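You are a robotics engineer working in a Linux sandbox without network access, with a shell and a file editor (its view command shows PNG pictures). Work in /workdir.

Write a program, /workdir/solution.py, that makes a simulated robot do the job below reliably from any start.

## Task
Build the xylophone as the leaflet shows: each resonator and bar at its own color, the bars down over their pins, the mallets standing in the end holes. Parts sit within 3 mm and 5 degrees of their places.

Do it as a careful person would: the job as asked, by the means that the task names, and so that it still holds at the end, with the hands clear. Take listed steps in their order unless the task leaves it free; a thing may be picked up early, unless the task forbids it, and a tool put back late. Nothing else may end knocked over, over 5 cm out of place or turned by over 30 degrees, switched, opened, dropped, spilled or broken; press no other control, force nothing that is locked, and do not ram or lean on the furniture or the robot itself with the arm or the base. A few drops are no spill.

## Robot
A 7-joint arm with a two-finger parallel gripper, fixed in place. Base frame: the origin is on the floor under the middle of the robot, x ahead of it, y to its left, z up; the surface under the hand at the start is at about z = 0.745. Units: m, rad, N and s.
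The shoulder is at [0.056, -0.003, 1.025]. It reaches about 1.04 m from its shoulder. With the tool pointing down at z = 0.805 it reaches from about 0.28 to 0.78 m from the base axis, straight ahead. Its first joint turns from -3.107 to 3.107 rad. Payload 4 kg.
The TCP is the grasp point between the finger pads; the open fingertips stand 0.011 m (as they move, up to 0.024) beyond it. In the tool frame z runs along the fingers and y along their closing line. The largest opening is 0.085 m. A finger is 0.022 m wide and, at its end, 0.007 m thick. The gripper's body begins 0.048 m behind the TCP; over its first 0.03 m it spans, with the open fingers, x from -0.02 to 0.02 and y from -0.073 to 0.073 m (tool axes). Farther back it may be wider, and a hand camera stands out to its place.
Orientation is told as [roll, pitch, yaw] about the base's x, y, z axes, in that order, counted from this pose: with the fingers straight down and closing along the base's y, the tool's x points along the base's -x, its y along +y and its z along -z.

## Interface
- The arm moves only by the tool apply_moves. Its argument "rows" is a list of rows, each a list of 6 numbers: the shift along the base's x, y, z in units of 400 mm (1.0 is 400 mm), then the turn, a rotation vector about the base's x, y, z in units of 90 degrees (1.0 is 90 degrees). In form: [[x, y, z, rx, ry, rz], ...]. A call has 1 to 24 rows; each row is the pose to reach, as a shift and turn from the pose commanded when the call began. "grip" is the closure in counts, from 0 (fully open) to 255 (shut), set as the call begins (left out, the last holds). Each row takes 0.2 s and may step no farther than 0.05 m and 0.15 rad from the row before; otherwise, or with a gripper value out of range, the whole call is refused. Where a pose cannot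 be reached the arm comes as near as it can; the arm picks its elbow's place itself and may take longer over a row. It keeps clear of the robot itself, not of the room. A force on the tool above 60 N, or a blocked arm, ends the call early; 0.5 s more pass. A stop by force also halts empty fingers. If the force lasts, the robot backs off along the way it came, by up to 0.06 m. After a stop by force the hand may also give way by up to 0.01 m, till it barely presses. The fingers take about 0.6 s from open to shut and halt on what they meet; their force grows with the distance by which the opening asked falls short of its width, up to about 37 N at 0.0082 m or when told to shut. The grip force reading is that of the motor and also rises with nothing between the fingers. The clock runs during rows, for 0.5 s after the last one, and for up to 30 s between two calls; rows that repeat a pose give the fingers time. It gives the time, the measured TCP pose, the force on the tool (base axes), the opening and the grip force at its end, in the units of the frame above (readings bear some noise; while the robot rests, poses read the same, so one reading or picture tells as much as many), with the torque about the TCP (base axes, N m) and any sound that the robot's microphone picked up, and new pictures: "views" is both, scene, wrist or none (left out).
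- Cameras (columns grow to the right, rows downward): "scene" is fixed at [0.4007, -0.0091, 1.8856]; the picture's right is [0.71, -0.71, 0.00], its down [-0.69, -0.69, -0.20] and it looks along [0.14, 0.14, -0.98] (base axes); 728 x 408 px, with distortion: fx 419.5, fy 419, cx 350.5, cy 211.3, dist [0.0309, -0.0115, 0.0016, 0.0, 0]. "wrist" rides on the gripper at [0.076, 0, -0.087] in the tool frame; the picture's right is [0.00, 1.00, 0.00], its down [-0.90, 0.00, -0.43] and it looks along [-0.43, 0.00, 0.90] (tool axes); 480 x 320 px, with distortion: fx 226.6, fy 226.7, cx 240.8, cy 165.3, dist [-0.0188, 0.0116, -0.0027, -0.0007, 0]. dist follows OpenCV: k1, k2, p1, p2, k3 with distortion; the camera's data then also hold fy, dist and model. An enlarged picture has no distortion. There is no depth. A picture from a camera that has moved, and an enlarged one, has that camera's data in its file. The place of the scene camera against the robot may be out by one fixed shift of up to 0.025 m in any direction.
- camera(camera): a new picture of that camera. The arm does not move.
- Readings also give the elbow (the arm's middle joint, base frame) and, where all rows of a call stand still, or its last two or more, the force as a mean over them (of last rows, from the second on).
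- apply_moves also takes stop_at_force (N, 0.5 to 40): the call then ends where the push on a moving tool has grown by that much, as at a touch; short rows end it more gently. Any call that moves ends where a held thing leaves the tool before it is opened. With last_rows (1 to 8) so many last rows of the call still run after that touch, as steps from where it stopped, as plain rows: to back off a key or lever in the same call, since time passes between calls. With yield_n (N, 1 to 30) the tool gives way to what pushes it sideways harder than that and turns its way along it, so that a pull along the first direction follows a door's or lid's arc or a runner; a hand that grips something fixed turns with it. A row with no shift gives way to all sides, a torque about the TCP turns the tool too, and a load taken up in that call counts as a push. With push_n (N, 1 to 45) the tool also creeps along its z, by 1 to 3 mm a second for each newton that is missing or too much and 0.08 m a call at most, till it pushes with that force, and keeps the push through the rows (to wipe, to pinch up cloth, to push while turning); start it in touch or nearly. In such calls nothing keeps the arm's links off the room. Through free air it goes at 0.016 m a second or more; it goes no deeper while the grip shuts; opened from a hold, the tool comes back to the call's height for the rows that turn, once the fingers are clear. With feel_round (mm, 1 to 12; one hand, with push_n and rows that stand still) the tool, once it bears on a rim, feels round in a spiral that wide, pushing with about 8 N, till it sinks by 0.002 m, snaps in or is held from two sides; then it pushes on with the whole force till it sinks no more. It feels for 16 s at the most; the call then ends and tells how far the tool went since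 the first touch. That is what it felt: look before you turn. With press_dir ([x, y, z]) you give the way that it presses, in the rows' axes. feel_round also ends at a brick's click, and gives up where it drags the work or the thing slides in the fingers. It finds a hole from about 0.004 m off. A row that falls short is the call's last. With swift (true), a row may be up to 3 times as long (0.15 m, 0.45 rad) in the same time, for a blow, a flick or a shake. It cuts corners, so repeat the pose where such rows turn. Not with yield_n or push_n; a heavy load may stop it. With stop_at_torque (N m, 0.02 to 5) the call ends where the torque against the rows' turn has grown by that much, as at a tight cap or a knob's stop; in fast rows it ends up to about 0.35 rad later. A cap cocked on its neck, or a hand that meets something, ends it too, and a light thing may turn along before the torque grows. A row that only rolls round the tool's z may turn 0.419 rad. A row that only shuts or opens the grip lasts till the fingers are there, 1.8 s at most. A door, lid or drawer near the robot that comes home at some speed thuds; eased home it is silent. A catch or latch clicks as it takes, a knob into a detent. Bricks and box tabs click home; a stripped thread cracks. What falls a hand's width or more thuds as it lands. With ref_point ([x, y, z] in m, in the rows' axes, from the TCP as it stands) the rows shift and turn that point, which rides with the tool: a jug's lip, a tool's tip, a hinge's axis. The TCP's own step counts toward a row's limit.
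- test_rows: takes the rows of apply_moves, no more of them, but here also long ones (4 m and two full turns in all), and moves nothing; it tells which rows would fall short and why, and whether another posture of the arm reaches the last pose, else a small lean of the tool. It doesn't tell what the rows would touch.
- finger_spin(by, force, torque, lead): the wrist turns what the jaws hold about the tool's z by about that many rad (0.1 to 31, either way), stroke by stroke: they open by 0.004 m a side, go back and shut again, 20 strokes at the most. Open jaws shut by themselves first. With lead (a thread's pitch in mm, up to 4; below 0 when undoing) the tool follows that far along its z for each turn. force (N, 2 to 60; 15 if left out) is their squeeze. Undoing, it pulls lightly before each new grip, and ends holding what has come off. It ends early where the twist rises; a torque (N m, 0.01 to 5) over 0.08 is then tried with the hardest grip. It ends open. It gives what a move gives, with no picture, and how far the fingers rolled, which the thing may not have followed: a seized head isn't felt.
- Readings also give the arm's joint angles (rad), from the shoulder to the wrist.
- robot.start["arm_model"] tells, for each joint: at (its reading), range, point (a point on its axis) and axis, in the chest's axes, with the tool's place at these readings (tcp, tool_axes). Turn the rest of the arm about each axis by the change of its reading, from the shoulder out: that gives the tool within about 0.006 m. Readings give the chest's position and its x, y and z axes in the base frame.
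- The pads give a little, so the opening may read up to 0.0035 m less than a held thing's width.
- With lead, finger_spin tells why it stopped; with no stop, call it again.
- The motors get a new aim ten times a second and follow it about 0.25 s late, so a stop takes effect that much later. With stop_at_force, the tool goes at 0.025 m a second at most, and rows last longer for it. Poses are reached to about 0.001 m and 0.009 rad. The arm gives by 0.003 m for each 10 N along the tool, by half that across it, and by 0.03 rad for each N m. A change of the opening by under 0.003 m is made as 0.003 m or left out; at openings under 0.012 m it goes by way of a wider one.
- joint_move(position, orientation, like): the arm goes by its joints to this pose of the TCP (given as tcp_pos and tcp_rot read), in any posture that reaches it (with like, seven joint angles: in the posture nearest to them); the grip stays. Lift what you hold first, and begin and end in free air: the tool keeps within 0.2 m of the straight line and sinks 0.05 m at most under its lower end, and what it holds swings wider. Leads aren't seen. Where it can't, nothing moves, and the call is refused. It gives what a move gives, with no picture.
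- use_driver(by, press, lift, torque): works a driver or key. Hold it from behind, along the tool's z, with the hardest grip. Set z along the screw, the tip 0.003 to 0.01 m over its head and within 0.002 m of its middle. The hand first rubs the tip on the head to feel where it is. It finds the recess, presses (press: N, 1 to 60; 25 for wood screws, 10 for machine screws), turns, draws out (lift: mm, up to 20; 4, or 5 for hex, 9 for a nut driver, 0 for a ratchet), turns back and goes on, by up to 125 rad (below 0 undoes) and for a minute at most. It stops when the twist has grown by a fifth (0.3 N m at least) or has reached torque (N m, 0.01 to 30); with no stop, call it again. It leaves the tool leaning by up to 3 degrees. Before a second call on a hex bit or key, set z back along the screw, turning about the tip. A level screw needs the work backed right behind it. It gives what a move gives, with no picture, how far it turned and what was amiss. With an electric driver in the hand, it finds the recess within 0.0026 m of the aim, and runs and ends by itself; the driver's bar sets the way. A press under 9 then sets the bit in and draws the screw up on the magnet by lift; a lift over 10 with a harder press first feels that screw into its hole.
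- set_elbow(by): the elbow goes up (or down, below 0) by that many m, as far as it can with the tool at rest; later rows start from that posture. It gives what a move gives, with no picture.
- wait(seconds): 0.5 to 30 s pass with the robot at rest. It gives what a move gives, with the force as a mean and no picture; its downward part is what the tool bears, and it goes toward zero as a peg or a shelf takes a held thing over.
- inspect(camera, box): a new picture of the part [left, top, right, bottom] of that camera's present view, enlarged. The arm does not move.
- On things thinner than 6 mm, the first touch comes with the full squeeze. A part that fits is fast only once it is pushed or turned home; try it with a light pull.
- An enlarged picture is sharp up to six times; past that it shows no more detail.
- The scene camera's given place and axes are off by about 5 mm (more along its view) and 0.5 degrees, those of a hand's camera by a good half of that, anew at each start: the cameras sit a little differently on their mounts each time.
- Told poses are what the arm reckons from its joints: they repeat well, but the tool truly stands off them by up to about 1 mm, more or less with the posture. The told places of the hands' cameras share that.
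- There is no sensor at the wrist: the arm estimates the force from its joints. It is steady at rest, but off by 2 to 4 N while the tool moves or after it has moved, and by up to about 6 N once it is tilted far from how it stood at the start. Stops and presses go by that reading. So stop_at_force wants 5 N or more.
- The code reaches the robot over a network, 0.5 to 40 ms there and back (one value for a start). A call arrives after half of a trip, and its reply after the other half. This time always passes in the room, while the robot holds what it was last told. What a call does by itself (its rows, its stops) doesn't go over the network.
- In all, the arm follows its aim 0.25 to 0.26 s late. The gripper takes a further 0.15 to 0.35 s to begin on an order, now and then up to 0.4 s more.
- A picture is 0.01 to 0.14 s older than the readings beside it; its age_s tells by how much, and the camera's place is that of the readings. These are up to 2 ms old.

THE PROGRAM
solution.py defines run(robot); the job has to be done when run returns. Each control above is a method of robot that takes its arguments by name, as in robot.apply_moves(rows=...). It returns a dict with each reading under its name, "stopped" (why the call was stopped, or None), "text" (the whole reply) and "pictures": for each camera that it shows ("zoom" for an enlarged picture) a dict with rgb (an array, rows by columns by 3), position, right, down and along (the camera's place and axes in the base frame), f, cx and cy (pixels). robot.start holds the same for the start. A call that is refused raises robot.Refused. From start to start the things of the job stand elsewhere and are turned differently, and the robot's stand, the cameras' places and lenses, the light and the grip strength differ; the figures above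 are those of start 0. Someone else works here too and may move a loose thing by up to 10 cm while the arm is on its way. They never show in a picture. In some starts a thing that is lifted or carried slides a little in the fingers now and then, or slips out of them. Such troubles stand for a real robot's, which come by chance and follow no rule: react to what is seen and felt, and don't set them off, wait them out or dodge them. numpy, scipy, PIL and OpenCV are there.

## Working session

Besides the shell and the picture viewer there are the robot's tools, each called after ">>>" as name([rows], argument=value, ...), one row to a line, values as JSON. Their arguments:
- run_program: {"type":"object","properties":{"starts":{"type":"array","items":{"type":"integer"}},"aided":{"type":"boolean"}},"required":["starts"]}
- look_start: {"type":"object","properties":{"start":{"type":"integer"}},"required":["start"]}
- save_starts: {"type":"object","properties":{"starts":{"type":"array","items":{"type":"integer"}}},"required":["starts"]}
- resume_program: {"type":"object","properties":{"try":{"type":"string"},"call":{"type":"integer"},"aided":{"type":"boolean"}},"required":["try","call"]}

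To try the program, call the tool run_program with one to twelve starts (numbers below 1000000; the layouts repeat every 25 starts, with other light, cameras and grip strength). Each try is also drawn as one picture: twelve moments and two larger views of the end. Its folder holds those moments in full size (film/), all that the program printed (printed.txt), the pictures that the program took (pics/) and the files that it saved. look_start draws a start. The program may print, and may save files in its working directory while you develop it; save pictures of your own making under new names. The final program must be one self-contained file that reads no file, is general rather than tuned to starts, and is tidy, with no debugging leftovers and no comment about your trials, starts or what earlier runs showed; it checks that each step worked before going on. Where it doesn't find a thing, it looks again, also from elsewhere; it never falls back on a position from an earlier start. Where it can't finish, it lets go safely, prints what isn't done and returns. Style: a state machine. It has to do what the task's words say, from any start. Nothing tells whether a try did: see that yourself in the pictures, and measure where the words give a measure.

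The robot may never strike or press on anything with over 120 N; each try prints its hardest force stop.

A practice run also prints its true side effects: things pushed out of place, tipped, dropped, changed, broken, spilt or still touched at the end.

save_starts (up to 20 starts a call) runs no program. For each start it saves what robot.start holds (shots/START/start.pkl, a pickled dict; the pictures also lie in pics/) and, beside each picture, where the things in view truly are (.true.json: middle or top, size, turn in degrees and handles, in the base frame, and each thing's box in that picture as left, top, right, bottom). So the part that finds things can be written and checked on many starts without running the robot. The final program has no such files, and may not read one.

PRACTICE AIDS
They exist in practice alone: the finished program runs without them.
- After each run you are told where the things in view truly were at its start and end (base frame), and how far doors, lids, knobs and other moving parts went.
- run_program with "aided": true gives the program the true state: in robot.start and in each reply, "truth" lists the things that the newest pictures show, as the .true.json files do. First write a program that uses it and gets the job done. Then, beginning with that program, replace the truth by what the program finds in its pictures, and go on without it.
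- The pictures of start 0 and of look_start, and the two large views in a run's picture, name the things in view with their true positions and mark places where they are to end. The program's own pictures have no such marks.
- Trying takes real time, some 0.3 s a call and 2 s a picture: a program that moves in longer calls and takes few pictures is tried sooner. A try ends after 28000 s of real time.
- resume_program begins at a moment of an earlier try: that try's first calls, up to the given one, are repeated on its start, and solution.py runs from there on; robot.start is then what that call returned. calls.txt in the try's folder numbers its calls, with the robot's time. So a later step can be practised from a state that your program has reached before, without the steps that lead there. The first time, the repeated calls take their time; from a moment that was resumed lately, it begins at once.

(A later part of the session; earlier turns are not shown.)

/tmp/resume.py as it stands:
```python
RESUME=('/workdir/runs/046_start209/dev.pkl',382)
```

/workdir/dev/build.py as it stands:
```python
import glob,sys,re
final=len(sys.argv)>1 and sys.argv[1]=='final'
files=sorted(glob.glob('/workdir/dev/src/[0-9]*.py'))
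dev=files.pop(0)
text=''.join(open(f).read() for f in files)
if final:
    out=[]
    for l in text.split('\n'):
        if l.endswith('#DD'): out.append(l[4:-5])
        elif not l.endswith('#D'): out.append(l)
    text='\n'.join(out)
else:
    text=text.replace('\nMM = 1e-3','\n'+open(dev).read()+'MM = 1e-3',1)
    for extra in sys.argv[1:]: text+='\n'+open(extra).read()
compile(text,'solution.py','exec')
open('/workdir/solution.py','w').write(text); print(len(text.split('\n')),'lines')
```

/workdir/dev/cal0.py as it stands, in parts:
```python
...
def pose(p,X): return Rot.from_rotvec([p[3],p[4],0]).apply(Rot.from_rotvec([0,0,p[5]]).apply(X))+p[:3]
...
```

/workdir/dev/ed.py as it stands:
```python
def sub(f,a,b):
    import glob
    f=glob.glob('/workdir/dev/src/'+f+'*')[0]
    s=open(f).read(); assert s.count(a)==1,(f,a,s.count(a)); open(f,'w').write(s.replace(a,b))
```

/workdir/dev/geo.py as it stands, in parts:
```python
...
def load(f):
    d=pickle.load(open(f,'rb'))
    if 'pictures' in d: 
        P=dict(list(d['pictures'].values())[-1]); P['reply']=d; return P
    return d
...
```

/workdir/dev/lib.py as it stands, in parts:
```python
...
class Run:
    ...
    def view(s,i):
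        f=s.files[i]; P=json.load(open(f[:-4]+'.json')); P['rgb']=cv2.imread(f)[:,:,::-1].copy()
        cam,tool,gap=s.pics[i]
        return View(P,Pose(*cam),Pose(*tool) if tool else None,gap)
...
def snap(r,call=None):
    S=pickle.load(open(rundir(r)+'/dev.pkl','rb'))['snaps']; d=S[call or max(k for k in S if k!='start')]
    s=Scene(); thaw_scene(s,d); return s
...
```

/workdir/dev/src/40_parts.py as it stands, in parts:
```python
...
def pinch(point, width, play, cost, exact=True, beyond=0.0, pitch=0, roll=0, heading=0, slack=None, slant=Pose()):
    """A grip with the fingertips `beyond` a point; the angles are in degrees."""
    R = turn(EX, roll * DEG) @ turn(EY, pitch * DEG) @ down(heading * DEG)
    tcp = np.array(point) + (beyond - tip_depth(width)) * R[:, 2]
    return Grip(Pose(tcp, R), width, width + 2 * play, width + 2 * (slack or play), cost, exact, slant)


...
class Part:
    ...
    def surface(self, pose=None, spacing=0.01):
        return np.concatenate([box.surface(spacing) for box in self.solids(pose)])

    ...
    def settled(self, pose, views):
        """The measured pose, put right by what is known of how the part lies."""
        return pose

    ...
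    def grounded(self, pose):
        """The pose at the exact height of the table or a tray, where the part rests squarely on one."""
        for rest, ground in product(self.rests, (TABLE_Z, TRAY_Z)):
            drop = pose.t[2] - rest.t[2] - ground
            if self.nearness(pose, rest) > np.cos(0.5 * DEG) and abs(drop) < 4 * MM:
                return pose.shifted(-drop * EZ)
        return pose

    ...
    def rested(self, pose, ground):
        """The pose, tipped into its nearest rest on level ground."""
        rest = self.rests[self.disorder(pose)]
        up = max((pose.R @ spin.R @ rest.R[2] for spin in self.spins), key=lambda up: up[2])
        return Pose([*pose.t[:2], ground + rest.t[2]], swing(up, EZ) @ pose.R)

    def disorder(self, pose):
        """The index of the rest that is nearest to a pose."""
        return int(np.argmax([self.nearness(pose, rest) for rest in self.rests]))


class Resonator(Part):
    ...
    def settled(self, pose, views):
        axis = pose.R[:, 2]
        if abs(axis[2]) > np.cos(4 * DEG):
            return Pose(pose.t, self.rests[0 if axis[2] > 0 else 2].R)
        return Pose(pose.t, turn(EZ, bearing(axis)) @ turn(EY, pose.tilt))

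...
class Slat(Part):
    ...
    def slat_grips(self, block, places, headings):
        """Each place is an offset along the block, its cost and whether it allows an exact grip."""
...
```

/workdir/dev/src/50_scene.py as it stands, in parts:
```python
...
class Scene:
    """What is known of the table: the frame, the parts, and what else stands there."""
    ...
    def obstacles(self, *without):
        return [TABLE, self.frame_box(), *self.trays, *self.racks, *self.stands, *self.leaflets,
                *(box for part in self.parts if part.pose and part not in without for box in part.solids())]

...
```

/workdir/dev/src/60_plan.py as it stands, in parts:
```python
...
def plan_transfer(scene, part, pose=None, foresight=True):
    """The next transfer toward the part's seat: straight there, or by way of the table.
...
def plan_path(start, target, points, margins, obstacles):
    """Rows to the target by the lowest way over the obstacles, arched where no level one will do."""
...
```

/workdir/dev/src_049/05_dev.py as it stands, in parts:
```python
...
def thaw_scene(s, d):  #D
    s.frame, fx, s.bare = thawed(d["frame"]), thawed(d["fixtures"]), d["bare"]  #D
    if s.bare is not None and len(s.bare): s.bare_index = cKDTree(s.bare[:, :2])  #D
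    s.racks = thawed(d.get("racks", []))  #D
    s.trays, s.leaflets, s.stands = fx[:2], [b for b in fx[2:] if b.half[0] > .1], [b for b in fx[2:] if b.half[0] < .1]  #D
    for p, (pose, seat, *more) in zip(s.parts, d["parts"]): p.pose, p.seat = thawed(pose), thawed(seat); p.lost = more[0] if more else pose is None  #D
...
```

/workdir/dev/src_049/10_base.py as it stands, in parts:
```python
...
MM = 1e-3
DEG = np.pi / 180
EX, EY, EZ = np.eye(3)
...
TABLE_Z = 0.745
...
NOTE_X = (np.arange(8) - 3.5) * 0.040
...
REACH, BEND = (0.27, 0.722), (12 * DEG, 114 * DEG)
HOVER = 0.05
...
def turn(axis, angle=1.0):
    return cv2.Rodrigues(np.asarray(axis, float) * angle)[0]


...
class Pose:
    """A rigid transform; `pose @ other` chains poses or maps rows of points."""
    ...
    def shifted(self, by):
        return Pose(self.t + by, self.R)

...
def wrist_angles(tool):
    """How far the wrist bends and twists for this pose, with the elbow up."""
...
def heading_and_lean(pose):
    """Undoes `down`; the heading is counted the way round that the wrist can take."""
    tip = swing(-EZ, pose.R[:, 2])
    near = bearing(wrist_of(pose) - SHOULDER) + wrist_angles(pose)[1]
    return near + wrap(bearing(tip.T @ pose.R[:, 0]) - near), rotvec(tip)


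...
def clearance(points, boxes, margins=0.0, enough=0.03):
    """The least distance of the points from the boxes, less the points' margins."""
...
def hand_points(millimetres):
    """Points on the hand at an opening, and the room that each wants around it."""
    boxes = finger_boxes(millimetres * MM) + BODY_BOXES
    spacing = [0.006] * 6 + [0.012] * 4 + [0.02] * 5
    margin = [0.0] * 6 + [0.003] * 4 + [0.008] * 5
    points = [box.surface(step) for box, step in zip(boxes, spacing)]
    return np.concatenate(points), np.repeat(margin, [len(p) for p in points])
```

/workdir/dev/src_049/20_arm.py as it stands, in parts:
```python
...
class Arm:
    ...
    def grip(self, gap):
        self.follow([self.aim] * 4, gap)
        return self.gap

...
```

```bash
cd /workdir/runs/050_start324; sed -n 204,252p log.txt | cut -c1-260; echo; cat /workdir/dev/src/20_arm*
```

```text
336 #185 LOCATE pin rail
  elbow -0.53 [-0.0, 0.8, -0.2, 1.2, -0.1, 1.2, 1.5] [-0.3, -0.1, -0.1]
  aside 0.82 128 <-0.7 2.4 0.1 y-0.1 t9.9>
  elbow 0.63 [-0.6, 0.8, 0.6, 0.7, -0.4, 1.7, -0.6] [-0.2, 0.1, 0.4]
  aside 0.80 256 <-0.0 -1.4 0.1 y-0.0 t1.2>
352 #192 APPROACH pin rail
  plan 11.06 <-40.0 15.1 14.0 y-45.0 t90.0> <362.4 46.3 753.0 y85.6 t90.0> tool <601.3 -431.2 817.7 y-90.0 t180.0> -90.03
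  above 0.84 0.81 135 <-0.2 0.1 0.3 y0.0 t0.2> <641.1 -417.5 752.7 y-0.2 t90.1>
359 #194 PICK pin rail
  gripped 43.90 19.20 [0.2, 0.4, -0.4] [0.3, 0.3, 1.6]
365 #197 SET_DOWN pin rail
  held 0.68 90 [0.1, -0.1, -0.1] [-0.2, -1.4, -0.1]
  stop stopped in row 12: the force on the tool changed by as much as was asked; the commanded pose now lies on the row's line, as far along as the tool got [-0.1, -1.0, 0.9] [0.0, -0.2, 7.4] 
  set down <-0.5 -0.5 0.0 y-0.0 t0.1> [-0.1, -1.0, 0.9]
382 #204 LOCATE pin rail
  aside 0.88 128 <-0.8 2.6 0.1 y-0.6 t1.1>
384 #206 APPROACH pin rail
  plan 8.86 <0.0 17.6 20.7 y-90.0 t110.0> <423.8 61.7 761.0 y55.6 t0.0> tool <382.7 44.5 820.1 y-4.2 t160.0> -4.24
  above 0.77 0.83 158 <-0.2 0.0 0.2 y-0.1 t0.1> <362.2 45.8 752.5 y85.7 t90.1>
387 #208 PICK pin rail
  gripped 43.90 19.00 [0.5, -0.3, 0.1] [0.1, -2.1, 2.1]
  stop stopped in row 6: the held thing left the tool; the commanded pose is now the measured one [0.7, -1.1, 1.5] [0.9, 0.2, -0.3] 
SETBACK pin rail the arm was stopped on its way 
393 #211 RECOVER pin rail
398 #215 REVIEW pin rail
  frame 1.00 245 <0.1 -0.3 -0.0 y0.0 t0.0>
  frame 0.98 244 <-0.2 0.1 -0.1 y0.0 t0.0>
402 #219 SEARCH pin rail
  search pin rail 0.91 474 0.91 <336.0 58.0 760.1 y83.0 t0.8>
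409 #225 CHOOSE pin rail
409 #225 LOCATE pin rail
  aside 0.99 158 <-0.2 0.4 1.7 y-0.0 t1.2>
412 #227 APPROACH pin rail
  plan 2.30 <76.0 0.0 10.0 y0.0 t180.0> seat tool <345.1 132.8 820.1 y83.0 t180.0> 83.01
  above 0.90 0.88 99 <1.2 -0.0 0.9 y-0.0 t0.0> <336.1 58.6 761.0 y83.0 t0.0>
415 #229 PICK pin rail
  gripped 16.10 17.60 [0.2, -0.3, 0.2] [-0.3, 0.1, 0.6]
421 #232 MOUNT pin rail
  frame 0.95 146 <0.1 0.3 -0.1 y0.0 t0.0>
  held 0.85 71 [0.2, 0.1, -0.2] [-0.0, 0.3, -0.1]
  frame 0.94 120 <0.2 0.1 0.3 y-0.1 t0.0>
  held 0.86 71 [0.0, 0.0, -0.2] [0.5, -0.0, -0.0]
    line [-0.3, -0.5, -0.5] [-4.8, 0.1, -1.2]
    line [0.2, 0.3, 0.4] [-0.7, -2.8, 1.1]
  lowered [0.2, 0.2, 0.4] [-0.7, -1.0, 1.1] [-1.2, -1.5, 3.4] 16.10
434 #240 CHECK pin rail
  frame 0.97 167 <-0.2 -0.2 -0.0 y-0.0 t0.0>
  check 0.92 99 <-0.2 -0.3 0.4 y0.1 t0.2>
434 #241 CHOOSE pin rail



# ================================================================ the arm
class Setback(Exception):
    """A step did not work out."""


class Arm:
    """Moves the tool, works the fingers and takes pictures."""

    def __init__(self, robot):
        self.robot = robot
        self.reading = robot.start
        self.aim = self.tool
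        lens = robot.start["pictures"]["wrist"]
        self.lens = lens["f"], np.array([lens["cx"], lens["cy"]]), np.array(lens["rgb"].shape[1::-1])
        axes = Rotation.from_matrix(np.array(robot.start["arm_model"]["tool_axes"]).T).as_matrix()
        self.told_mount = Pose(self.tool.t, axes).inv @ told_camera(lens)
        self.mount = self.told_mount

    @property
    def tool(self):
        turned = Rotation.from_euler("xyz", self.reading["tcp_rot"]).as_matrix()
        return Pose(self.reading["tcp_pos"], turned @ down(np.pi))

    @property
    def gap(self):
        return self.reading["finger_gap"]

    def unfold(self, ahead):
        """Takes the posture with the elbow up and the wrist in the middle of its range."""
        self.follow(between(self.aim, self.aim.shifted(EZ * max(1.15 - self.aim.t[2], 0))))
        self.aim = Pose(SHOULDER * EX + 0.40 * level(ahead) + 1.12 * EZ, down(ahead))
        self.reading = self.robot.joint_move(position=self.aim.t.tolist(),
                                             orientation=[0, 0, float(wrap(ahead - np.pi))],
                                             like=[float(ahead), 0.2, 0, 1.4, 0, 1.5, 0])

    def straighten(self, unfolding=True):
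        """Brings the elbow back to the top where it has wandered off to the side."""
        first, _, third, *_ = self.reading["joint angles"]
        ahead = bearing(wrist_of(self.aim) - SHOULDER)
        if unfolding and (abs(first - ahead) > 1.6 or abs(third) > 1.5):
            log("  stop: unfolding", self.reading["joint angles"])  #D
            self.unfold(ahead)
        elif abs(third) > 0.5:
            self.reading = self.robot.set_elbow(by=0.15)
            log("  elbow", third, np.array(self.reading["joint angles"]), (self.tool.t - self.aim.t) / MM)  #D

    def follow(self, poses, gap=None, **options):
        """Runs through the poses; False where a force or a joint's end stopped it."""
        free = not options
        if gap is not None:
            options["grip"] = int(np.clip(round((0.0852 - gap) / 0.000334), 0, 255))
        while poses:
            start = self.aim
            count = next((i for i, pose in enumerate(poses[:24])
                          if np.linalg.norm(rotvec(pose.R @ start.R.T)) > 2.8), 24)
            batch, poses = poses[:count], poses[count:]
            rows = [[*(pose.t - start.t) / 0.4, *rotvec(pose.R @ start.R.T) / (np.pi / 2)]
                    for pose in batch]
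            self.reading = self.robot.apply_moves(rows=np.array(rows).tolist(), **options)
            self.aim, tool = batch[-1], self.tool
            if self.reading["stopped"] or "out of reach" in self.reading["text"]: log("  stop", self.reading["stopped"] or " ".join(l for l in self.reading["text"].split("\n") if "out of reach" in l), self.reading["contact_force"], (tool.t - self.aim.t) / MM, "" if self.reading["stopped"] else self.reading["text"].split("joint angles:")[1].split("\n")[0])  #D
            error = tool.t - self.aim.t
            twisted = np.linalg.norm(rotvec(tool.R @ self.aim.R.T)) > 0.03
            if self.reading["stopped"] or "out of reach" in self.reading["text"]:
                way = unit(self.aim.t - start.t)
                on_line = start.t + way * np.dot(tool.t - start.t, way)
                self.aim = Pose(on_line if np.linalg.norm(on_line - tool.t) < 2 * MM else tool.t,
                                tool.R if twisted else self.aim.R)
                return False
            if free:
                gain = 1.0 if np.linalg.norm(error) > 2 * MM else 0.2
                twist = rotvec(tool.R @ self.aim.R.T) * (1.0 if twisted else 0.1)
                self.aim = Pose(self.aim.t + gain * error, turn(twist) @ self.aim.R)
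        return True

    def run(self, poses, gap=None, settle=2):
        if not self.follow(poses + poses[-1:] * settle, gap):
            raise Setback("the arm was stopped on its way")

    def move(self, *targets, gap=None, settle=2):
        self.run(chain(self.aim, *((target, 0.04) for target in targets)), gap, settle)

    def creep(self, *legs, force=7.0):
        """Goes slowly along (target, step) legs; False where it touched something on the way."""
        return self.follow(chain(self.aim, *legs, twist=0.03), stop_at_force=force)

    def wipe(self, shift, force=9.0):
        """Shifts the tool while it presses downward."""
        self.follow([self.aim] * 3 + between(self.aim, self.aim.shifted(shift), 0.005), push_n=force,
                    press_dir=[0, 0, -1])
        self.aim = Pose(self.tool.t, self.aim.R)

    def grip(self, gap):
        self.follow([self.aim] * 4, gap)
        return self.gap

    def pixels_of(self, points, tool=None):
        f, centre, _ = self.lens
        local = ((tool or self.tool) @ self.mount).inv @ np.atleast_2d(points)
        return f * local[:, :2] / np.maximum(local[:, 2:], 1e-3) + centre

    def look(self, points=None, zoom=6.0):
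        """A picture from the hand, enlarged as far as it still shows the points."""
        size = self.lens[2]
        low, high = np.zeros(2), size
        if points is not None:
            pixels = np.clip(self.pixels_of(points), 0, size)
            low, high = pixels.min(axis=0), pixels.max(axis=0)
        extent = size * min(max(((high - low + 8) / size).max(), 1 / zoom), 1.0)
        return self.look_through(np.clip((low + high - extent) / 2, 0, size - extent), extent)

    def look_through(self, corner, extent):
        box = [int(round(v)) for v in (*corner, *(np.add(corner, extent)))]
        picture = self.robot.inspect(camera="wrist", box=box)["pictures"]["zoom"]
        tool = Pose(self.tool.t, told_camera(picture).R @ self.told_mount.R.T)
        PICS.append((tool @ self.mount, tool, self.gap))  #D
        return View(picture, tool @ self.mount, tool, self.gap)

    def look_ahead(self):
        """The largest picture that the fingers stay out of."""
        size = self.lens[2]
        return self.look_through((size[0] / 6, 0), size / 1.5)

    def look_from_above(self):
        rows, columns = self.robot.start["pictures"]["scene"]["rgb"].shape[:2]
        picture = self.robot.inspect(camera="scene", box=[0, 0, columns, rows])["pictures"]["zoom"]
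        PICS.append((told_camera(picture), None, 0))  #D
        return View(picture, told_camera(picture))

    def vantage(self, point, heading, distance, lean=0.0, aside=0.0):
        """A tool pose with the point in the middle of `look_ahead`, or off it by an angle to the
        side, leaning as the reach needs."""
        outward = np.cross(level(bearing(point - SHOULDER)), EZ)
        for extra in np.arange(0, 40, 5) * DEG:
            R = turn(outward, extra) @ down(heading, np.cross(level(heading), EZ) * lean)
            sight = R @ turn(EY, -11 * DEG) @ turn(EX, aside) @ EZ
            tool = Pose(point - distance * sight - R @ self.mount.t, R)
            if np.linalg.norm(wrist_of(tool) - SHOULDER) < REACH[1]:
                break
        return within_reach(tool)
```

```bash
cd /workdir/runs; for d in $(ls | awk -F'start' '$2%25==24'); do if [ -f $d/log.txt ]; then echo "== $d"; awk '/^[0-9]+ #[0-9]+ /{r=($0 ~ /pin rail/)} r' $d/log.txt | grep -E "plan|SETBACK|stop|gripped|set down|held|path" | cut -c1-200 | head -24; fi; done 2>&1 | tail -150
```

```text
== 033_start149
  plan 2.58 <69.8 0.0 12.0 y0.0 t165.0> seat tool <574.1 -320.6 833.9 y-1.1 t165.0> -1.09
  gripped 16.00 26.40 [-0.2, 0.1, -0.2] [1.0, 0.4, -0.3]
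  held 0.88 65 [-0.1, 0.3, -0.2] [-0.0, 0.1, -0.0]
  held 0.90 63 [-0.1, -0.0, -0.1] [0.3, 0.1, 0.1]
SETBACK pin rail the part is not where it was
  plan 3.01 <69.8 0.0 12.0 y0.0 t165.0> seat tool <729.3 313.7 831.6 y96.2 t165.3> 95.71
SETBACK pin rail the part is not where it was
  plan 3.03 <69.8 0.0 12.0 y0.0 t165.0> seat tool <729.5 311.8 831.3 y96.6 t164.3> 96.05
SETBACK pin rail the part is not where it was
  plan 3.03 <69.8 0.0 12.0 y0.0 t165.0> seat tool <729.1 309.1 835.1 y96.4 t164.4> 95.90
  stop stopped in row 7: the force on the tool changed by as much as was asked; the commanded pose now lies on the row's line, as far along as the tool got [1.3, -0.5, 0.0] [-1.6, 0.8, 28.4] 
SETBACK pin rail the fingers met something on their way down
  plan 3.00 <69.8 0.0 12.0 y0.0 t165.0> seat tool <734.7 313.9 825.5 y95.8 t165.7> 95.45
SETBACK pin rail the part is not where it was
  plan 3.17 <69.8 0.0 12.0 y0.0 t165.0> seat tool <735.1 313.3 824.4 y95.7 t166.1> 95.29
SETBACK pin rail the part is not where it was
  plan 3.72 <69.8 0.0 12.0 y0.0 t165.0> seat tool <735.1 311.3 823.7 y96.3 t164.3> 95.83
SETBACK pin rail the part is not where it was
  plan 4.50 <82.2 0.0 17.3 y0.0 t165.0> seat tool <750.5 159.7 824.7 y-83.4 t163.6> -83.96
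SETBACK pin rail the part is not where it was
== 037_start174
== 044_start199
  plan 2.54 <69.8 0.0 12.0 y0.0 t165.0> seat tool <574.6 -319.6 834.2 y-1.1 t165.0> -1.07
  gripped 16.00 31.70 [-0.1, 0.1, -0.1] [-1.4, 0.0, 1.3]
  held 0.86 65 [0.1, -0.0, -0.6] [-0.5, 0.2, -0.0]
  held 0.92 63 [0.2, -0.0, -0.6] [-0.2, -0.3, -0.0]
  plan 10.42 <-40.0 15.1 14.0 y-45.0 t90.0> <365.3 85.8 753.0 y85.5 t90.0> tool <599.9 -432.1 818.6 y-90.1 t180.0> -90.14
  gripped 43.90 34.10 [-0.1, -0.1, 0.1] [-0.1, 1.6, -0.7]
  held 0.70 86 [0.1, 0.3, 1.0] [-1.1, 0.7, -0.1]
  stop stopped in row 11: the force on the tool changed by as much as was asked; the commanded pose now lies on the row's line, as far along as the tool got [-0.4, 0.1, 1.9] [0.4, 0.1, 7.5] 
  set down <-0.2 -0.0 0.1 y0.0 t0.1> [-0.4, 0.1, 1.9]
  stop stopped in row 18: the force on the tool changed by as much as was asked; the commanded pose now lies on the row's line, as far along as the tool got [1.1, -0.9, 0.5] [0.3, -0.5, 7.1] 
  stop stopped in row 19: the force on the tool changed by as much as was asked; the commanded pose now lies on the row's line, as far along as the tool got [0.3, 0.1, 0.1] [0.1, 0.1, 5.5] 
  stop stopped in row 18: the force on the tool changed by as much as was asked; the commanded pose now lies on the row's line, as far along as the tool got [0.1, -0.6, 0.8] [-0.6, -0.4, 5.9] 
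  plan 13.00 <-120.0 17.6 20.7 y-90.0 t110.0> <365.3 85.8 753.0 y85.5 t90.0> tool <323.8 -53.7 820.7 y-7.9 t150.4> -7.53
  plan 8.40 <0.0 17.6 20.7 y-90.0 t110.0> <423.5 61.2 761.0 y55.5 t0.0> tool <337.1 63.1 821.0 y-7.4 t160.0> -7.39
  gripped 43.90 40.50 [-0.2, 0.2, 0.4] [-1.4, -1.2, 1.7]
  path 61 room -20.17 top 0.90
  held 0.73 89 [1.1, -0.6, -0.1] [-0.6, -1.0, 0.6]
  stop stopped in row 11: the force on the tool changed by as much as was asked; the commanded pose now lies on the row's line, as far along as the tool got [-1.2, 1.5, 2.0] [0.1, 0.2, 9.8] 
  set down <0.4 0.0 2.0 y-0.7 t0.0> [-1.2, 1.5, 2.0]
  plan 1.15 <76.0 0.0 10.0 y0.0 t180.0> seat tool <468.0 122.8 823.0 y54.7 t180.0> 54.66
  gripped 16.00 35.70 [-0.2, 0.1, 0.1] [-0.6, -0.3, 0.7]
  held 0.93 71 [-0.3, 0.2, 1.6] [0.3, 1.4, 0.0]
  held 0.94 71 [-0.1, 0.1, -1.2] [0.3, -0.5, -0.0]
== 045_start224
  plan 2.53 <69.8 0.0 12.0 y0.0 t165.0> seat tool <576.3 -319.8 834.5 y-1.0 t165.0> -1.00
  gripped 16.00 32.70 [-0.2, 0.3, -0.3] [1.3, -0.2, 0.0]
  held 0.82 63 [-0.1, 0.0, -0.1] [0.3, -0.2, 0.1]
  held 0.83 63 [-0.1, 0.0, -0.1] [0.3, 0.1, 0.1]
  plan 20.78 <-120.0 17.6 20.7 y-90.0 t110.0> <819.4 -149.5 761.0 y115.5 t0.0> tool <522.0 -437.7 820.8 y-90.1 t160.0> -90.07
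  gripped 44.00 36.40 [0.2, -0.1, 0.5] [-1.6, 2.6, -0.5]
  stop stopped in row 6: the held thing left the tool; the commanded pose is now the measured one [-1.5, -0.9, -1.4] [0.1, -0.7, -0.6] 
SETBACK pin rail the arm was stopped on its way
  plan 20.75 <-120.0 17.6 20.7 y-90.0 t110.0> <819.4 -149.5 761.0 y115.6 t0.0> tool <535.1 -428.9 820.9 y-91.3 t160.0> -91.31
  gripped 44.00 41.50 [0.0, -0.0, 0.6] [-0.2, -0.6, 0.2]
  stop stopped in row 6: the held thing left the tool; the commanded pose is now the measured one [-0.8, 0.6, -0.9] [-0.1, 0.3, -2.8] 
SETBACK pin rail the arm was stopped on its way
  plan 9.21 <-40.0 15.1 14.0 y-45.0 t90.0> <424.5 61.5 753.0 y55.6 t90.0> tool <627.6 -428.2 818.0 y-88.8 t180.0> -88.85
  gripped 44.00 41.00 [-0.1, 0.2, -0.0] [-0.1, 0.4, -0.7]
  held 0.73 87 [0.2, -0.2, 0.9] [-1.2, 1.6, -0.2]
  stop stopped in row 11: the force on the tool changed by as much as was asked; the commanded pose now lies on the row's line, as far along as the tool got [1.5, -0.5, -1.6] [0.5, 0.4, 7.7] 
  set down <0.7 -0.2 0.2 y0.0 t0.2> [1.5, -0.5, -1.6]
  plan 20.66 <-120.0 17.6 20.7 y-90.0 t110.0> <819.4 -149.5 761.0 y115.6 t0.0> tool <374.9 -48.9 820.8 y-34.2 t160.0> -34.18
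  gripped 44.00 34.60 [-0.4, -0.0, 0.1] [0.7, 0.0, -0.3]
  stop stopped in row 3: the held thing left the tool; the commanded pose is now the measured one [-1.1, 0.5, -1.0] [0.8, -0.8, -40.7] 
SETBACK pin rail the arm was stopped on its way
  plan 20.26 <-80.0 17.6 20.7 y-90.0 t110.0> <814.8 -209.3 761.0 y115.6 t0.0> tool <394.8 -15.1 820.1 y-34.6 t160.0> -34.61
  gripped 44.00 34.30 [0.0, -0.7, 0.2] [0.0, 1.9, -1.6]
  held 0.78 79 [-0.4, -0.1, 0.2] [-0.3, 0.3, -0.2]
== 046_start249
  plan 2.58 <69.8 0.0 12.0 y0.0 t165.0> seat tool <575.5 -319.7 833.9 y-1.0 t165.0> -1.00
  gripped 16.10 20.40 [0.5, 0.2, -0.3] [0.7, -1.1, 1.2]
  held 0.83 63 [0.0, 0.0, -0.3] [0.1, 0.4, -0.1]
  held 0.84 63 [0.0, 0.0, -0.3] [-0.1, -0.1, -0.0]
  plan 10.59 <-40.0 15.1 14.0 y-45.0 t90.0> <365.2 76.3 753.0 y85.6 t90.0> tool <601.2 -431.5 818.3 y-90.0 t180.0> -90.05
  gripped 43.70 19.40 [0.3, 0.4, 0.1] [-0.1, 0.1, 1.6]
  held 0.70 84 [0.2, -0.2, 0.1] [-0.3, -1.3, -0.1]
  stop stopped in row 11: the force on the tool changed by as much as was asked; the commanded pose now lies on the row's line, as far along as the tool got [0.7, 0.2, 0.3] [-0.5, 0.0, 7.6] 
  set down <0.1 -0.5 -0.6 y0.0 t0.2> [0.7, 0.2, 0.3]
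  plan 8.65 <0.0 17.6 20.7 y-90.0 t110.0> <424.2 61.7 761.0 y55.6 t0.0> tool <385.0 74.9 820.5 y-4.3 t160.0> -4.32
  gripped 44.00 19.30 [0.2, 0.0, 0.1] [1.3, -1.6, 1.3]
  held 0.80 91 [0.7, -0.0, -0.2] [1.5, 1.2, -0.5]
  stop stopped in row 10: the force on the tool changed by as much as was asked; the commanded pose now lies on the row's line, as far along as the tool got [3.3, -0.6, 1.6] [0.9, -0.4, 10.2] 
  set down <0.3 -0.6 2.1 y1.4 t0.0> [3.3, -0.6, 1.6]
  plan 1.17 <76.0 0.0 10.0 y0.0 t180.0> seat tool <465.5 126.8 823.0 y57.4 t180.0> 57.37
  gripped 16.10 21.00 [-0.1, 0.1, 0.4] [-0.4, -0.9, 0.7]
  held 0.89 71 [-0.0, -0.2, -0.3] [0.2, 0.7, 0.1]
  held 0.87 71 [-0.0, 0.0, -0.2] [0.1, -0.2, -0.0]
== 050_start324
  plan 2.96 <69.8 0.0 12.0 y0.0 t165.0> seat tool <574.2 -320.0 833.2 y-0.9 t165.0> -0.95
  gripped 16.10 20.20 [0.3, 0.2, -0.2] [-0.5, 0.2, 1.4]
  held 0.86 63 [-0.0, 0.0, -0.1] [-0.0, 0.5, -0.0]
  held 0.94 63 [0.0, -0.0, -0.1] [-0.8, -0.1, -0.2]
  plan 11.06 <-40.0 15.1 14.0 y-45.0 t90.0> <362.4 46.3 753.0 y85.6 t90.0> tool <601.3 -431.2 817.7 y-90.0 t180.0> -90.03
  gripped 43.90 19.20 [0.2, 0.4, -0.4] [0.3, 0.3, 1.6]
  held 0.68 90 [0.1, -0.1, -0.1] [-0.2, -1.4, -0.1]
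  stop stopped in row 12: the force on the tool changed by as much as was asked; the commanded pose now lies on the row's line, as far along as the tool got [-0.1, -1.0, 0.9] [0.0, -0.2, 7.4] 
  set down <-0.5 -0.5 0.0 y-0.0 t0.1> [-0.1, -1.0, 0.9]
  plan 8.86 <0.0 17.6 20.7 y-90.0 t110.0> <423.8 61.7 761.0 y55.6 t0.0> tool <382.7 44.5 820.1 y-4.2 t160.0> -4.24
  gripped 43.90 19.00 [0.5, -0.3, 0.1] [0.1, -2.1, 2.1]
  stop stopped in row 6: the held thing left the tool; the commanded pose is now the measured one [0.7, -1.1, 1.5] [0.9, 0.2, -0.3] 
SETBACK pin rail the arm was stopped on its way 
  plan 2.30 <76.0 0.0 10.0 y0.0 t180.0> seat tool <345.1 132.8 820.1 y83.0 t180.0> 83.01
  gripped 16.10 17.60 [0.2, -0.3, 0.2] [-0.3, 0.1, 0.6]
  held 0.85 71 [0.2, 0.1, -0.2] [-0.0, 0.3, -0.1]
  held 0.86 71 [0.0, 0.0, -0.2] [0.5, -0.0, -0.0]
```

```bash
cd /workdir/dev; cat lib.py | head -60; echo ------; cat plantest.py | head -60; echo -----; cat res.sh; grep -n "def snapshot" -A22 src/10_base*; grep -n "def resumed" -A28 src/10_base*
```

```text
import pickle,glob,sys,time,os
import numpy as np,cv2
SRC=sorted(glob.glob('/workdir/dev/src/[0-9]*.py'))
for _f in SRC: exec(compile(open(_f).read(),_f,'exec'))
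np.set_printoptions(precision=2,suppress=True,linewidth=150)
def mkview(v):
    return View(v,Pose(*v['cam']),Pose(*v['tool']),v.get('gap',.085))
def survey(s,run='010'):
    d=pickle.load(open(f'/workdir/runs/{run if s else "009"}_start{s}/survey.pkl','rb'))
    return [mkview(v) for v in d['views']],Pose(*d['F']),d['truth']
SETS=[0,2,3,7,12,13,17,18,20,1,6,16,21]
def show(im,f='a'): cv2.imwrite(f'/workdir/pics/{f}.png',np.ascontiguousarray(im[:,:,::-1]))
def tile(ims,n):
    ims=list(ims)
    while len(ims)%n: ims.append(ims[0]*0)
    return np.vstack([np.hstack(ims[i:i+n]) for i in range(0,len(ims),n)])
def overlay(view,pts,k=2,col=(0,255,0),im=None):
    if im is None: im=cv2.resize(view.rgb,None,fx=k,fy=k,interpolation=cv2.INTER_CUBIC)
    for p in view.project(np.atleast_2d(pts)):
        if np.all(np.abs(p)<3000): cv2.circle(im,tuple(np.round(((p+.5)*k-.5)*16).astype(int)),14,col,-1,cv2.LINE_AA,4)
    return im
import json
def rundir(r): return glob.glob(f'/workdir/runs/{r}*')[0] if '_' not in r else f'/workdir/runs/{r}'
class Run:
    def __init__(s,r):
        s.dir=rundir(r); d=pickle.load(open(s.dir+'/dev.pkl','rb')); s.pics,s.recs=d['pics'],d['recs']
        s.files=sorted(glob.glob(s.dir+'/pics/*_zoom.png'),key=lambda f:int(os.path.basename(f).split('_')[0]))[-len(s.pics):]
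    def view(s,i):
        f=s.files[i]; P=json.load(open(f[:-4]+'.json')); P['rgb']=cv2.imread(f)[:,:,::-1].copy()
        cam,tool,gap=s.pics[i]
        return View(P,Pose(*cam),Pose(*tool) if tool else None,gap)
    def rec(s,k):
        name,tag,n,nv,a,b,sup=s.recs[k]
        return partnamed(name),[s.view(i) for i in range(n-nv,n)],Pose(*a),Pose(*b),sup
def partnamed(name): return [p for p in Scene().parts if p.name==name][0]
def showfit(view,part,pose,k=1.5):
    e=part.edges(pose.inv@view.camera.t).placed(pose); e=e[view.sees(e.points)]
    im=cv2.resize(view.rgb,None,fx=k,fy=k,interpolation=cv2.INTER_CUBIC)
    if len(e.points):
        w=max(1e-3/view.pixel_size(pose.t),2); at,n,st=find_edges(view,e,w); miss=((view.project(e.points)-at)*n).sum(1)
        good=(st>.5)&(np.abs(miss)<w/2)
        if good.any(): overlay(view,e.points[good],k,(0,255,0),im)
        if (~good).any(): overlay(view,e.points[~good],k,(0,200,255),im)
    return im
def resid(view,part,pose):
    """mean outward offset (mm) of each run of edge points"""
    E=part.edges(pose.inv@view.camera.t); e=E.placed(pose); ok=view.sees(e.points); e=e[ok];E=E[ok]
    ps=view.pixel_size(pose.t); w=max(1.5e-3/ps,2); at,n,st=find_edges(view,e,w)
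    out=((at-view.project(e.points))*n).sum(1)*(view.camera.inv@e.points)[:,2]/view.f*1e3
    return E,out,st
def tri(*obs):
    A=np.zeros((3,3));b=np.zeros(3)
    for v,p in obs:
        d=unit(v.camera.R@np.r_[(np.array(p)-v.centre)/v.f,1]); M=np.eye(3)-np.outer(d,d); A+=M; b+=M@v.camera.t
    return np.linalg.solve(A,b)
def snap(r,call=None):
    S=pickle.load(open(rundir(r)+'/dev.pkl','rb'))['snaps']; d=S[call or max(k for k in S if k!='start')]
    s=Scene(); thaw_scene(s,d); return s
def ortho(view,pose,half,step=.1e-3):
    g=grid_on(pose,half,step)[::-1]; return view.read(view.project(g),view.rgb)
------
from lib import *
import time,sys
for r in sorted(glob.glob('/workdir/runs/04[2-5]_start*')):
    try: sn=pickle.load(open(r+'/dev.pkl','rb'))['snaps']
    except Exception: continue
    for k,d in sn.items():
        if k=='start' or d['state']!='LOCATE' or d['part'] is None: continue
        s=Scene(); thaw_scene(s,d); p=s.parts[d['part']]
        if p.pose is None or p.disorder(p.pose)==0 and not isinstance(p,Mallet) or isinstance(p,Mallet) and p.pose.tilt<.5: continue
        if isinstance(p,Rail): p.pose=p.grounded(p.rested(p.pose,TABLE_Z))
        out=[]
        for step in range(4):
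            t0=time.time(); t=plan_transfer(s,p)
            if not t: out.append('NONE (%.0fs)'%(time.time()-t0)); break
            out.append('c%.0f %s (%.0fs)'%(t.cost,'seat' if t.seat else str((t.goal.t[:2]*1e3).round())+'t%d'%round(t.goal.tilt/DEG),time.time()-t0))
            if t.seat: break
            p.pose=p.settled(t.goal,[])
        print(os.path.basename(r),k,p.name[:9],' | '.join(out),flush=True)
-----
#!/bin/bash
# res.sh RUN CALL [extra]
d=$(ls -d /workdir/runs/$1*); echo "RESUME=('$d/dev.pkl',$2)" > /tmp/resume.py; shift; shift
cd /workdir/dev; python3 build.py /tmp/resume.py "$@"; echo $d
```

```bash
cd /workdir/dev; python3 - <<'EOF'
from ed import sub
sub('40', '''        """Gripped toward one end, that end stays in the camera's view. On its side, it is taken by two pins."""
        yield from self.slat_grips(self.boxes[0], ((0.076, 0, True), (0, 3, False)), (0,))
        pitch = NOTE_X[1] - NOTE_X[0]
        for x, roll, heading in product(np.arange(-2, 3) * pitch, (45, 58, 70, 90), (-90, 90)):
            point = (x, 0.011 * np.cos(roll * DEG) + 1.5 * MM - self.HALF[1], 0.011 * np.sin(roll * DEG) + 3 * MM)
            yield pinch(point, pitch + 2 * self.PIN, 5 * MM, 4 + abs(x) / 0.03 + roll / 45, False, 0, 0, -roll, heading)
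''', '''        """Gripped toward one end, that end stays in the camera's view.

        On its side, it is taken by two pins and stood on its lower edge, from where it tips upright.
        """
        yield from self.slat_grips(self.boxes[0], ((0.076, 0, True), (0, 3, False)), (0,))
        pitch, edge = NOTE_X[1] - NOTE_X[0], Pose((0, -self.HALF[1], -self.HEIGHT))
        for x, roll, heading in product(np.arange(-2, 3) * pitch, (0, 20, 28), (-90, 90)):
            yield pinch((x, 1.5 * MM - self.HALF[1], 0.014), pitch + 2 * self.PIN, 5 * MM,
                        4 + abs(x) / 0.03 + roll / 14, False, 0, 0, -90, heading,
                        slant=edge @ Pose(R=turn(EX, roll * DEG)) @ edge.inv)
''')
EOF
cat > railtest.py <<'EOF'
from lib import *
import time
for r in sorted(glob.glob('/workdir/runs/0[45]*_start*')):
    if int(r.split('start')[1])%25!=24: continue
    try: sn=pickle.load(open(r+'/dev.pkl','rb'))['snaps']
    except Exception: continue
    for k,d in sn.items():
        if k=='start' or d['state']!='APPROACH' or d['part'] is None: continue
        s=Scene(); thaw_scene(s,d); p=s.parts[d['part']]
        if not isinstance(p,Rail) or p.pose is None or p.disorder(p.pose)==0: continue
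        p.pose=p.grounded(p.rested(p.pose,TABLE_Z)); p.failed_grips=[]
        out=[str((p.pose.t*1e3).round())]
        for step in range(4):
            t0=time.time(); t=plan_transfer(s,p)
            if not t: out.append('NONE (%.0fs)'%(time.time()-t0)); break
            take=p.pose@t.spin@t.grip.pose
            start=take.shifted(HOVER*EZ); held=t.grip.pose.inv
            target=(t.goal@t.grip.slant).shifted(HOVER/2*EZ)@held.inv
            pts,mg=hand_points(round(t.grip.width/MM)); load=p.surface(held,0.012)
            rows=plan_path(start,target,np.vstack([pts,load]),np.r_[mg,np.zeros(len(load))],s.obstacles(p))
            obs=s.obstacles(p)
            ch=[clearance(q@pts,obs,mg) for q in rows]; cl=[clearance(q@load,obs) for q in rows]
            out.append('c%.1f x%.0f sl%.0f %s (%.0fs) rows %d hand %.0f@%d load %.0f@%d'%(t.cost,t.grip.pose.t[0]*1e3,t.grip.slant.tilt/DEG,'seat' if t.seat else str((t.goal.t[:2]*1e3).round())+'y%dt%d'%(t.goal.yaw/DEG,round(t.goal.tilt/DEG)),time.time()-t0,len(rows),min(ch)*1e3,np.argmin(ch),min(cl)*1e3,np.argmin(cl)))
            if t.seat: break
            p.pose=p.settled(t.goal,[])
        print(os.path.basename(r),k,' | '.join(out),flush=True)
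EOF
Q=1 python3 railtest.py
```

```text
(no output)
```

```bash
cd /workdir/dev; Q=1 python3 - <<'EOF'
from lib import *
for r in sorted(glob.glob('/workdir/runs/0[45]*_start*')):
    if int(r.split('start')[1])%25!=24: continue
    try: sn=pickle.load(open(r+'/dev.pkl','rb'))['snaps']
    except Exception as e: print(r,e); continue
    print(r,[(k,d['state']) for k,d in sn.items() if k!='start' and d['part'] is not None and isinstance(Scene().parts[d['part']],Rail)])
EOF
```

```text
/workdir/runs/044_start199 [(170, 'LOCATE'), (189, 'LOCATE'), (205, 'LOCATE'), (211, 'SEARCH'), (217, 'LOCATE'), (223, 'SEARCH'), (229, 'LOCATE'), (235, 'SEARCH'), (241, 'LOCATE'), (258, 'LOCATE'), (274, 'REVIEW')]
/workdir/runs/045_start224 [(172, 'LOCATE'), (190, 'LOCATE'), (206, 'REVIEW'), (210, 'SEARCH'), (216, 'LOCATE'), (229, 'REVIEW'), (233, 'SEARCH'), (239, 'LOCATE'), (255, 'LOCATE'), (270, 'REVIEW'), (274, 'SEARCH'), (280, 'LOCATE'), (296, 'LOCATE'), (312, 'REVIEW')]
/workdir/runs/046_start249 [(169, 'LOCATE'), (186, 'LOCATE'), (202, 'LOCATE'), (219, 'LOCATE'), (235, 'REVIEW')]
/workdir/runs/049_start324 [Errno 2] No such file or directory: '/workdir/runs/049_start324/dev.pkl'
/workdir/runs/050_start324 [(166, 'LOCATE'), (185, 'LOCATE'), (204, 'LOCATE'), (215, 'REVIEW'), (219, 'SEARCH'), (225, 'LOCATE'), (241, 'REVIEW')]
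```

```bash
cd /workdir/dev; sed -i "s/d\['state'\]!='APPROACH'/d['state']!='LOCATE'/" railtest.py; Q=1 python3 railtest.py | grep -v "^  path"
```

```text
044_start199 189 [ 640. -418.  753.] | c11.4 x-40 sl20 [418. 122.]y55t0 (2s) rows 68 hand 17@11 load -2@10 | c1.6 x76 sl0 seat (0s) rows 7 hand 20@6 load 24@6
044_start199 205 [365.  86. 753.] | c8.5 x0 sl20 [424.  61.]y55t0 (1s) rows 59 hand 30@0 load 16@57 | c1.7 x76 sl0 seat (0s) rows 7 hand 20@6 load 24@6
044_start199 217 [348.  81. 753.] | c8.5 x0 sl20 [424.  61.]y55t0 (1s) rows 60 hand 30@0 load 16@58 | c1.7 x76 sl0 seat (0s) rows 7 hand 20@6 load 24@6
044_start199 229 [332.  75. 753.] | c8.5 x0 sl20 [424.  61.]y55t0 (1s) rows 60 hand 30@0 load 16@58 | c1.7 x76 sl0 seat (0s) rows 7 hand 20@6 load 24@6
044_start199 241 [316.  66. 753.] | c6.8 x40 sl0 [424.  61.]y115t90 (2s) rows 5 hand 27@4 load 25@4 | c8.5 x0 sl20 [424.  61.]y55t0 (1s) rows 54 hand 30@0 load 16@52 | c1.7 x76 sl0 seat (0s) rows 7 hand 20@6 load 24@6
045_start224 190 [ 643. -417.  753.] | c11.4 x-40 sl20 [419. 122.]y55t0 (2s) rows 68 hand 17@11 load -3@15 | c1.6 x76 sl0 seat (0s) rows 7 hand 20@6 load 23@6
045_start224 216 [ 655. -411.  753.] | c11.4 x-40 sl20 [419. 122.]y55t0 (2s) rows 70 hand 5@12 load -3@11 | c1.6 x76 sl0 seat (0s) rows 7 hand 20@6 load 23@6
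045_start224 239 [ 667. -413.  753.] | c11.4 x-40 sl20 [419. 122.]y55t0 (2s) rows 71 hand 16@10 load -2@9 | c1.6 x76 sl0 seat (0s) rows 7 hand 20@6 load 23@6
045_start224 255 [425.  62. 753.] | c8.6 x0 sl20 [425.  62.]y55t0 (1s) rows 63 hand 30@0 load 16@61 | c1.7 x76 sl0 seat (0s) rows 7 hand 20@6 load 23@6
045_start224 280 [424.  63. 753.] | c8.6 x0 sl20 [425.  62.]y55t0 (1s) rows 63 hand 30@0 load 17@61 | c1.7 x76 sl0 seat (0s) rows 7 hand 20@6 load 23@6
046_start249 186 [ 642. -417.  753.] | c11.4 x-40 sl20 [429. 121.]y55t0 (2s) rows 68 hand 16@11 load -4@15 | c1.6 x76 sl0 seat (0s) rows 7 hand 20@6 load 24@0
046_start249 202 [365.  76. 753.] | c8.5 x0 sl20 [424.  62.]y55t0 (1s) rows 59 hand 30@0 load 16@57 | c1.7 x76 sl0 seat (0s) rows 7 hand 20@6 load 23@0
050_start324 185 [ 641. -417.  753.] | c19.4 x-40 sl28 [ 813. -219.]y115t0 (1s) rows 30 hand 15@27 load 25@29 | c3.7 x82 sl0 seat (0s) rows 17 hand 21@16 load 24@16
050_start324 204 [362.  46. 753.] | c8.5 x0 sl20 [424.  62.]y55t0 (1s) rows 59 hand 30@0 load 16@57 | c1.7 x76 sl0 seat (0s) rows 7 hand 20@6 load 24@6
```

```bash
cd /workdir/dev; grep -n "def heading_and_lean" -B22 -A95 src/10_base* | cut -d- -f2- | cut -c1-170
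```

```text
    return Pose(position, turn(EZ, yaw))


def down(heading, lean=(0, 0, 0)):
    """Tool axes: fingers down, the camera's side toward `heading`, then turned by `lean`."""
    return turn(lean) @ turn(EZ, heading) @ np.diag([1.0, -1.0, -1.0])


def wrist_of(tool):
    return tool.t - WRIST_TO_TCP * tool.R[:, 2]


def wrist_angles(tool):
    """How far the wrist bends and twists for this pose, with the elbow up."""
    arm = wrist_of(tool) - SHOULDER
    span = np.linalg.norm(arm)
    corner = np.arccos(np.clip((span ** 2 + FOREARM ** 2 - UPPER_ARM ** 2) / (2 * span * FOREARM), -1, 1))
    slope = np.arcsin(arm[2] / span) - corner
    x, y, z = (np.cos(slope) * level(bearing(arm)) + np.sin(slope) * EZ) @ tool.R
    return np.arccos(np.clip(z, -1, 1)), np.arctan2(y, x)


167:def heading_and_lean(pose):
    """Undoes `down`; the heading is counted the way round that the wrist can take."""
    tip = swing(-EZ, pose.R[:, 2])
    near = bearing(wrist_of(pose) - SHOULDER) + wrist_angles(pose)[1]
    return near + wrap(bearing(tip.T @ pose.R[:, 0]) - near), rotvec(tip)


def in_reach(tool):
    bend, twist = wrist_angles(tool)
    return (REACH[0] < np.linalg.norm(wrist_of(tool) - SHOULDER) < REACH[1]
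            and BEND[0] < bend < BEND[1] and abs(twist) < 160 * DEG)


def within_reach(tool):
    """The pose, drawn toward the shoulder or pushed from it as far as the arm needs."""
    arm = wrist_of(tool) - SHOULDER
    near, far = (np.sqrt(max(r * r - arm[2] ** 2, 0.05)) for r in REACH)
    span = np.hypot(*arm[:2])
    shift = np.clip(span, near + 0.01, far - 0.005) - span
    poses = [tool.shifted(level(bearing(arm)) * (shift - nearer)) for nearer in np.arange(0, 0.1, 0.01)]
    return next((pose for pose in poses if wrist_angles(pose)[0] < BEND[1]), poses[0])


def between(a, b, step=0.04, twist=0.13):
    """Poses from a (left out) to b, close enough together to be rows."""
    (head_a, lean_a), (head_b, lean_b) = heading_and_lean(a), heading_and_lean(b)
    angle = abs(head_b - head_a) + np.linalg.norm(lean_b - lean_a)
    count = int(np.ceil(max(np.linalg.norm(b.t - a.t) / step, angle / twist, 1)))
    return [Pose(a.t + s * (b.t - a.t),
                 down(head_a + s * (head_b - head_a), lean_a + s * (lean_b - lean_a)))
            for s in np.arange(1, count + 1) / count]


def chain(start, *legs, twist=0.13):
    """Rows from the start along (target, step) legs."""
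    poses = [start]
    for target, step in legs:
        poses += between(poses[-1], target, step, twist)
    return poses[1:]


@dataclass
class Box:
    """A `light` box slides aside when the sloping back of a finger meets it."""
    pose: Pose
    half: np.ndarray
    light: bool = False

    @staticmethod
    def spanning(low, high):
        low, high = np.array(low), np.array(high)
        return Box(Pose((low + high) / 2), np.abs(high - low) / 2)

    def distance(self, points):
        out = np.abs(self.pose.inv @ points) - self.half
        return np.linalg.norm(np.maximum(out, 0), axis=-1) + np.minimum(out.max(axis=-1), 0)

    def hides(self, eye, points):
        start = self.pose.inv @ eye
        ray = self.pose.inv @ points - start + 1e-12
        ends = np.stack([(-self.half - start) / ray, (self.half - start) / ray])
        enter, leave = ends.min(axis=0).max(axis=-1), ends.max(axis=0).min(axis=-1)
        return (enter < leave) & (enter < 1) & (leave > 0)

    def placed(self, pose):
        return Box(pose @ self.pose, self.half, self.light)

    def grown(self, by):
        return Box(self.pose, self.half + by)

    def corners(self):
        return self.pose @ (self.half * np.array(list(product((-1, 1), repeat=3))))

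    @cached_property
    def bounds(self):
        extent = np.abs(self.pose.R) @ self.half
        return self.pose.t - extent, self.pose.t + extent

    def surface(self, spacing):
        ticks = [np.linspace(-h, h, int(2 * h / spacing) + 2) for h in self.half]
        points = np.stack(np.meshgrid(*ticks), axis=-1).reshape(-1, 3)
        return self.pose @ points[np.any(np.abs(points) > self.half - 1e-9, axis=1)]


def clearance(points, boxes, margins=0.0, enough=0.03):
    """The least distance of the points from the boxes, less the points' margins."""
    margins = np.broadcast_to(margins, len(points))
    low, high = points.min(axis=0) - enough, points.max(axis=0) + enough
    least = enough
    for box in boxes:
        if np.all(box.bounds[0] < high) and np.all(box.bounds[1] > low):
            near = points[:, 2] < box.bounds[1][2] + enough
            least = (box.distance(points[near]) - margins[near]).min(initial=least)
    return least
```

```bash
cd /workdir/dev; Q=1 python3 - <<'EOF'
from lib import *
s=snap('046_start249',186); p=[q for q in s.parts if isinstance(q,Rail) and not q.seat][0]
p.pose=p.grounded(p.rested(p.pose,TABLE_Z))
t=plan_transfer(s,p)
take=p.pose@t.spin@t.grip.pose
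start=take.shifted(HOVER*EZ); held=t.grip.pose.inv
target=(t.goal@t.grip.slant).shifted(HOVER/2*EZ)@held.inv
print(start,heading_and_lean(start)[0]/DEG,np.array(wrist_angles(start))/DEG,target,heading_and_lean(target)[0]/DEG,heading_and_lean(target)[1]/DEG,np.array(wrist_angles(target))/DEG)
pts,mg=hand_points(round(t.grip.width/MM)); load=p.surface(held,0.012); obs=s.obstacles(p)
rows=plan_path(start,target,np.vstack([pts,load]),np.r_[mg,np.zeros(len(load))],obs)
for i,q in enumerate(rows):
    if i<16 or i%3==0: print(i,(q.t*1e3).round(),round(heading_and_lean(q)[0]/DEG),(np.array(wrist_angles(q))/DEG).round(),round(clearance(q@pts,obs,mg)*1e3),round(clearance(q@load,obs)*1e3),round((q@load)[:,2].min()*1e3))
print(REACH,BEND,np.array(BEND)/DEG)
EOF
grep -n "elbow\|joint" /workdir/runs/046_start249/log.txt | sed -n 1,12p | cut -c1-200
```

```text
<lib.Pose object at 0x7f29a0c58d10> -90.15323173323152 [ 78.19 -51.74] <lib.Pose object at 0x7f29a0c59310> 325.57215242503213 [-39.58 -57.74   0.  ] [ 67.21 159.68]
0 [ 602. -431.  836.] -90 [ 81. -52.] 30 30 813
1 [ 599. -423.  840.] -84 [ 76. -46.] 30 30 815
2 [ 596. -415.  844.] -78 [ 73. -40.] 30 30 817
3 [ 593. -407.  847.] -71 [ 69. -34.] 30 30 819
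4 [ 590. -399.  851.] -65 [ 66. -28.] 30 30 822
5 [ 587. -391.  855.] -59 [ 63. -22.] 30 30 825
6 [ 584. -384.  859.] -52 [ 61. -16.] 30 30 828
7 [ 581. -376.  862.] -46 [ 58. -10.] 30 14 832
8 [ 578. -368.  866.] -40 [55. -4.] 30 -2 837
9 [ 575. -360.  869.] -33 [53.  1.] 27 -3 841
10 [ 572. -352.  873.] -27 [50.  7.] 21 -2 840
11 [ 569. -344.  876.] -21 [48. 13.] 16 7 838
12 [ 566. -336.  879.] -15 [46. 19.] 20 5 835
13 [ 563. -328.  883.] -8 [44. 24.] 22 1 832
14 [ 559. -320.  886.] -2 [41. 30.] 20 -2 828
15 [ 556. -312.  888.] 4 [39. 35.] 19 -4 824
18 [ 547. -289.  897.] 23 [33. 51.] 27 29 812
21 [ 538. -265.  903.] 42 [27. 65.] 30 30 803
24 [ 529. -241.  909.] 61 [21. 76.] 30 10 800
27 [ 520. -218.  913.] 80 [16. 80.] 30 0 805
30 [ 511. -194.  915.] 99 [12. 72.] 30 1 821
33 [ 502. -170.  916.] 118 [12. 54.] 30 30 849
36 [ 493. -147.  915.] 137 [17. 44.] 30 30 881
39 [ 484. -123.  913.] 156 [23. 46.] 30 30 885
42 [495. -97. 909.] 174 [31. 57.] 30 28 858
45 [505. -66. 903.] 193 [38. 70.] 30 3 826
48 [507. -31. 897.] 212 [45. 83.] 30 13 796
51 [500.   4. 888.] 231 [51. 96.] 30 24 774
54 [485.  35. 879.] 250 [ 56. 110.] 30 12 757
57 [465.  59. 869.] 269 [ 61. 123.] 30 7 752
60 [442.  74. 859.] 288 [ 64. 136.] 30 13 758
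63 [420.  82. 847.] 307 [ 66. 149.] 30 30 775
66 [403.  90. 836.] 326 [ 68. 164.] 30 19 800
(0.27, 0.722) (0.20943951023931956, 1.9896753472735358) [ 12. 114.]
6:  elbow 0.75 [-0.2, 0.8, 0.2, 0.6, -0.0, 1.6, -1.3] [-0.1, 0.2, -0.1]
206:  elbow -0.51 [0.0, 0.8, -0.1, 1.2, -0.2, 1.1, 1.5] [-0.1, 0.1, -0.0]
```

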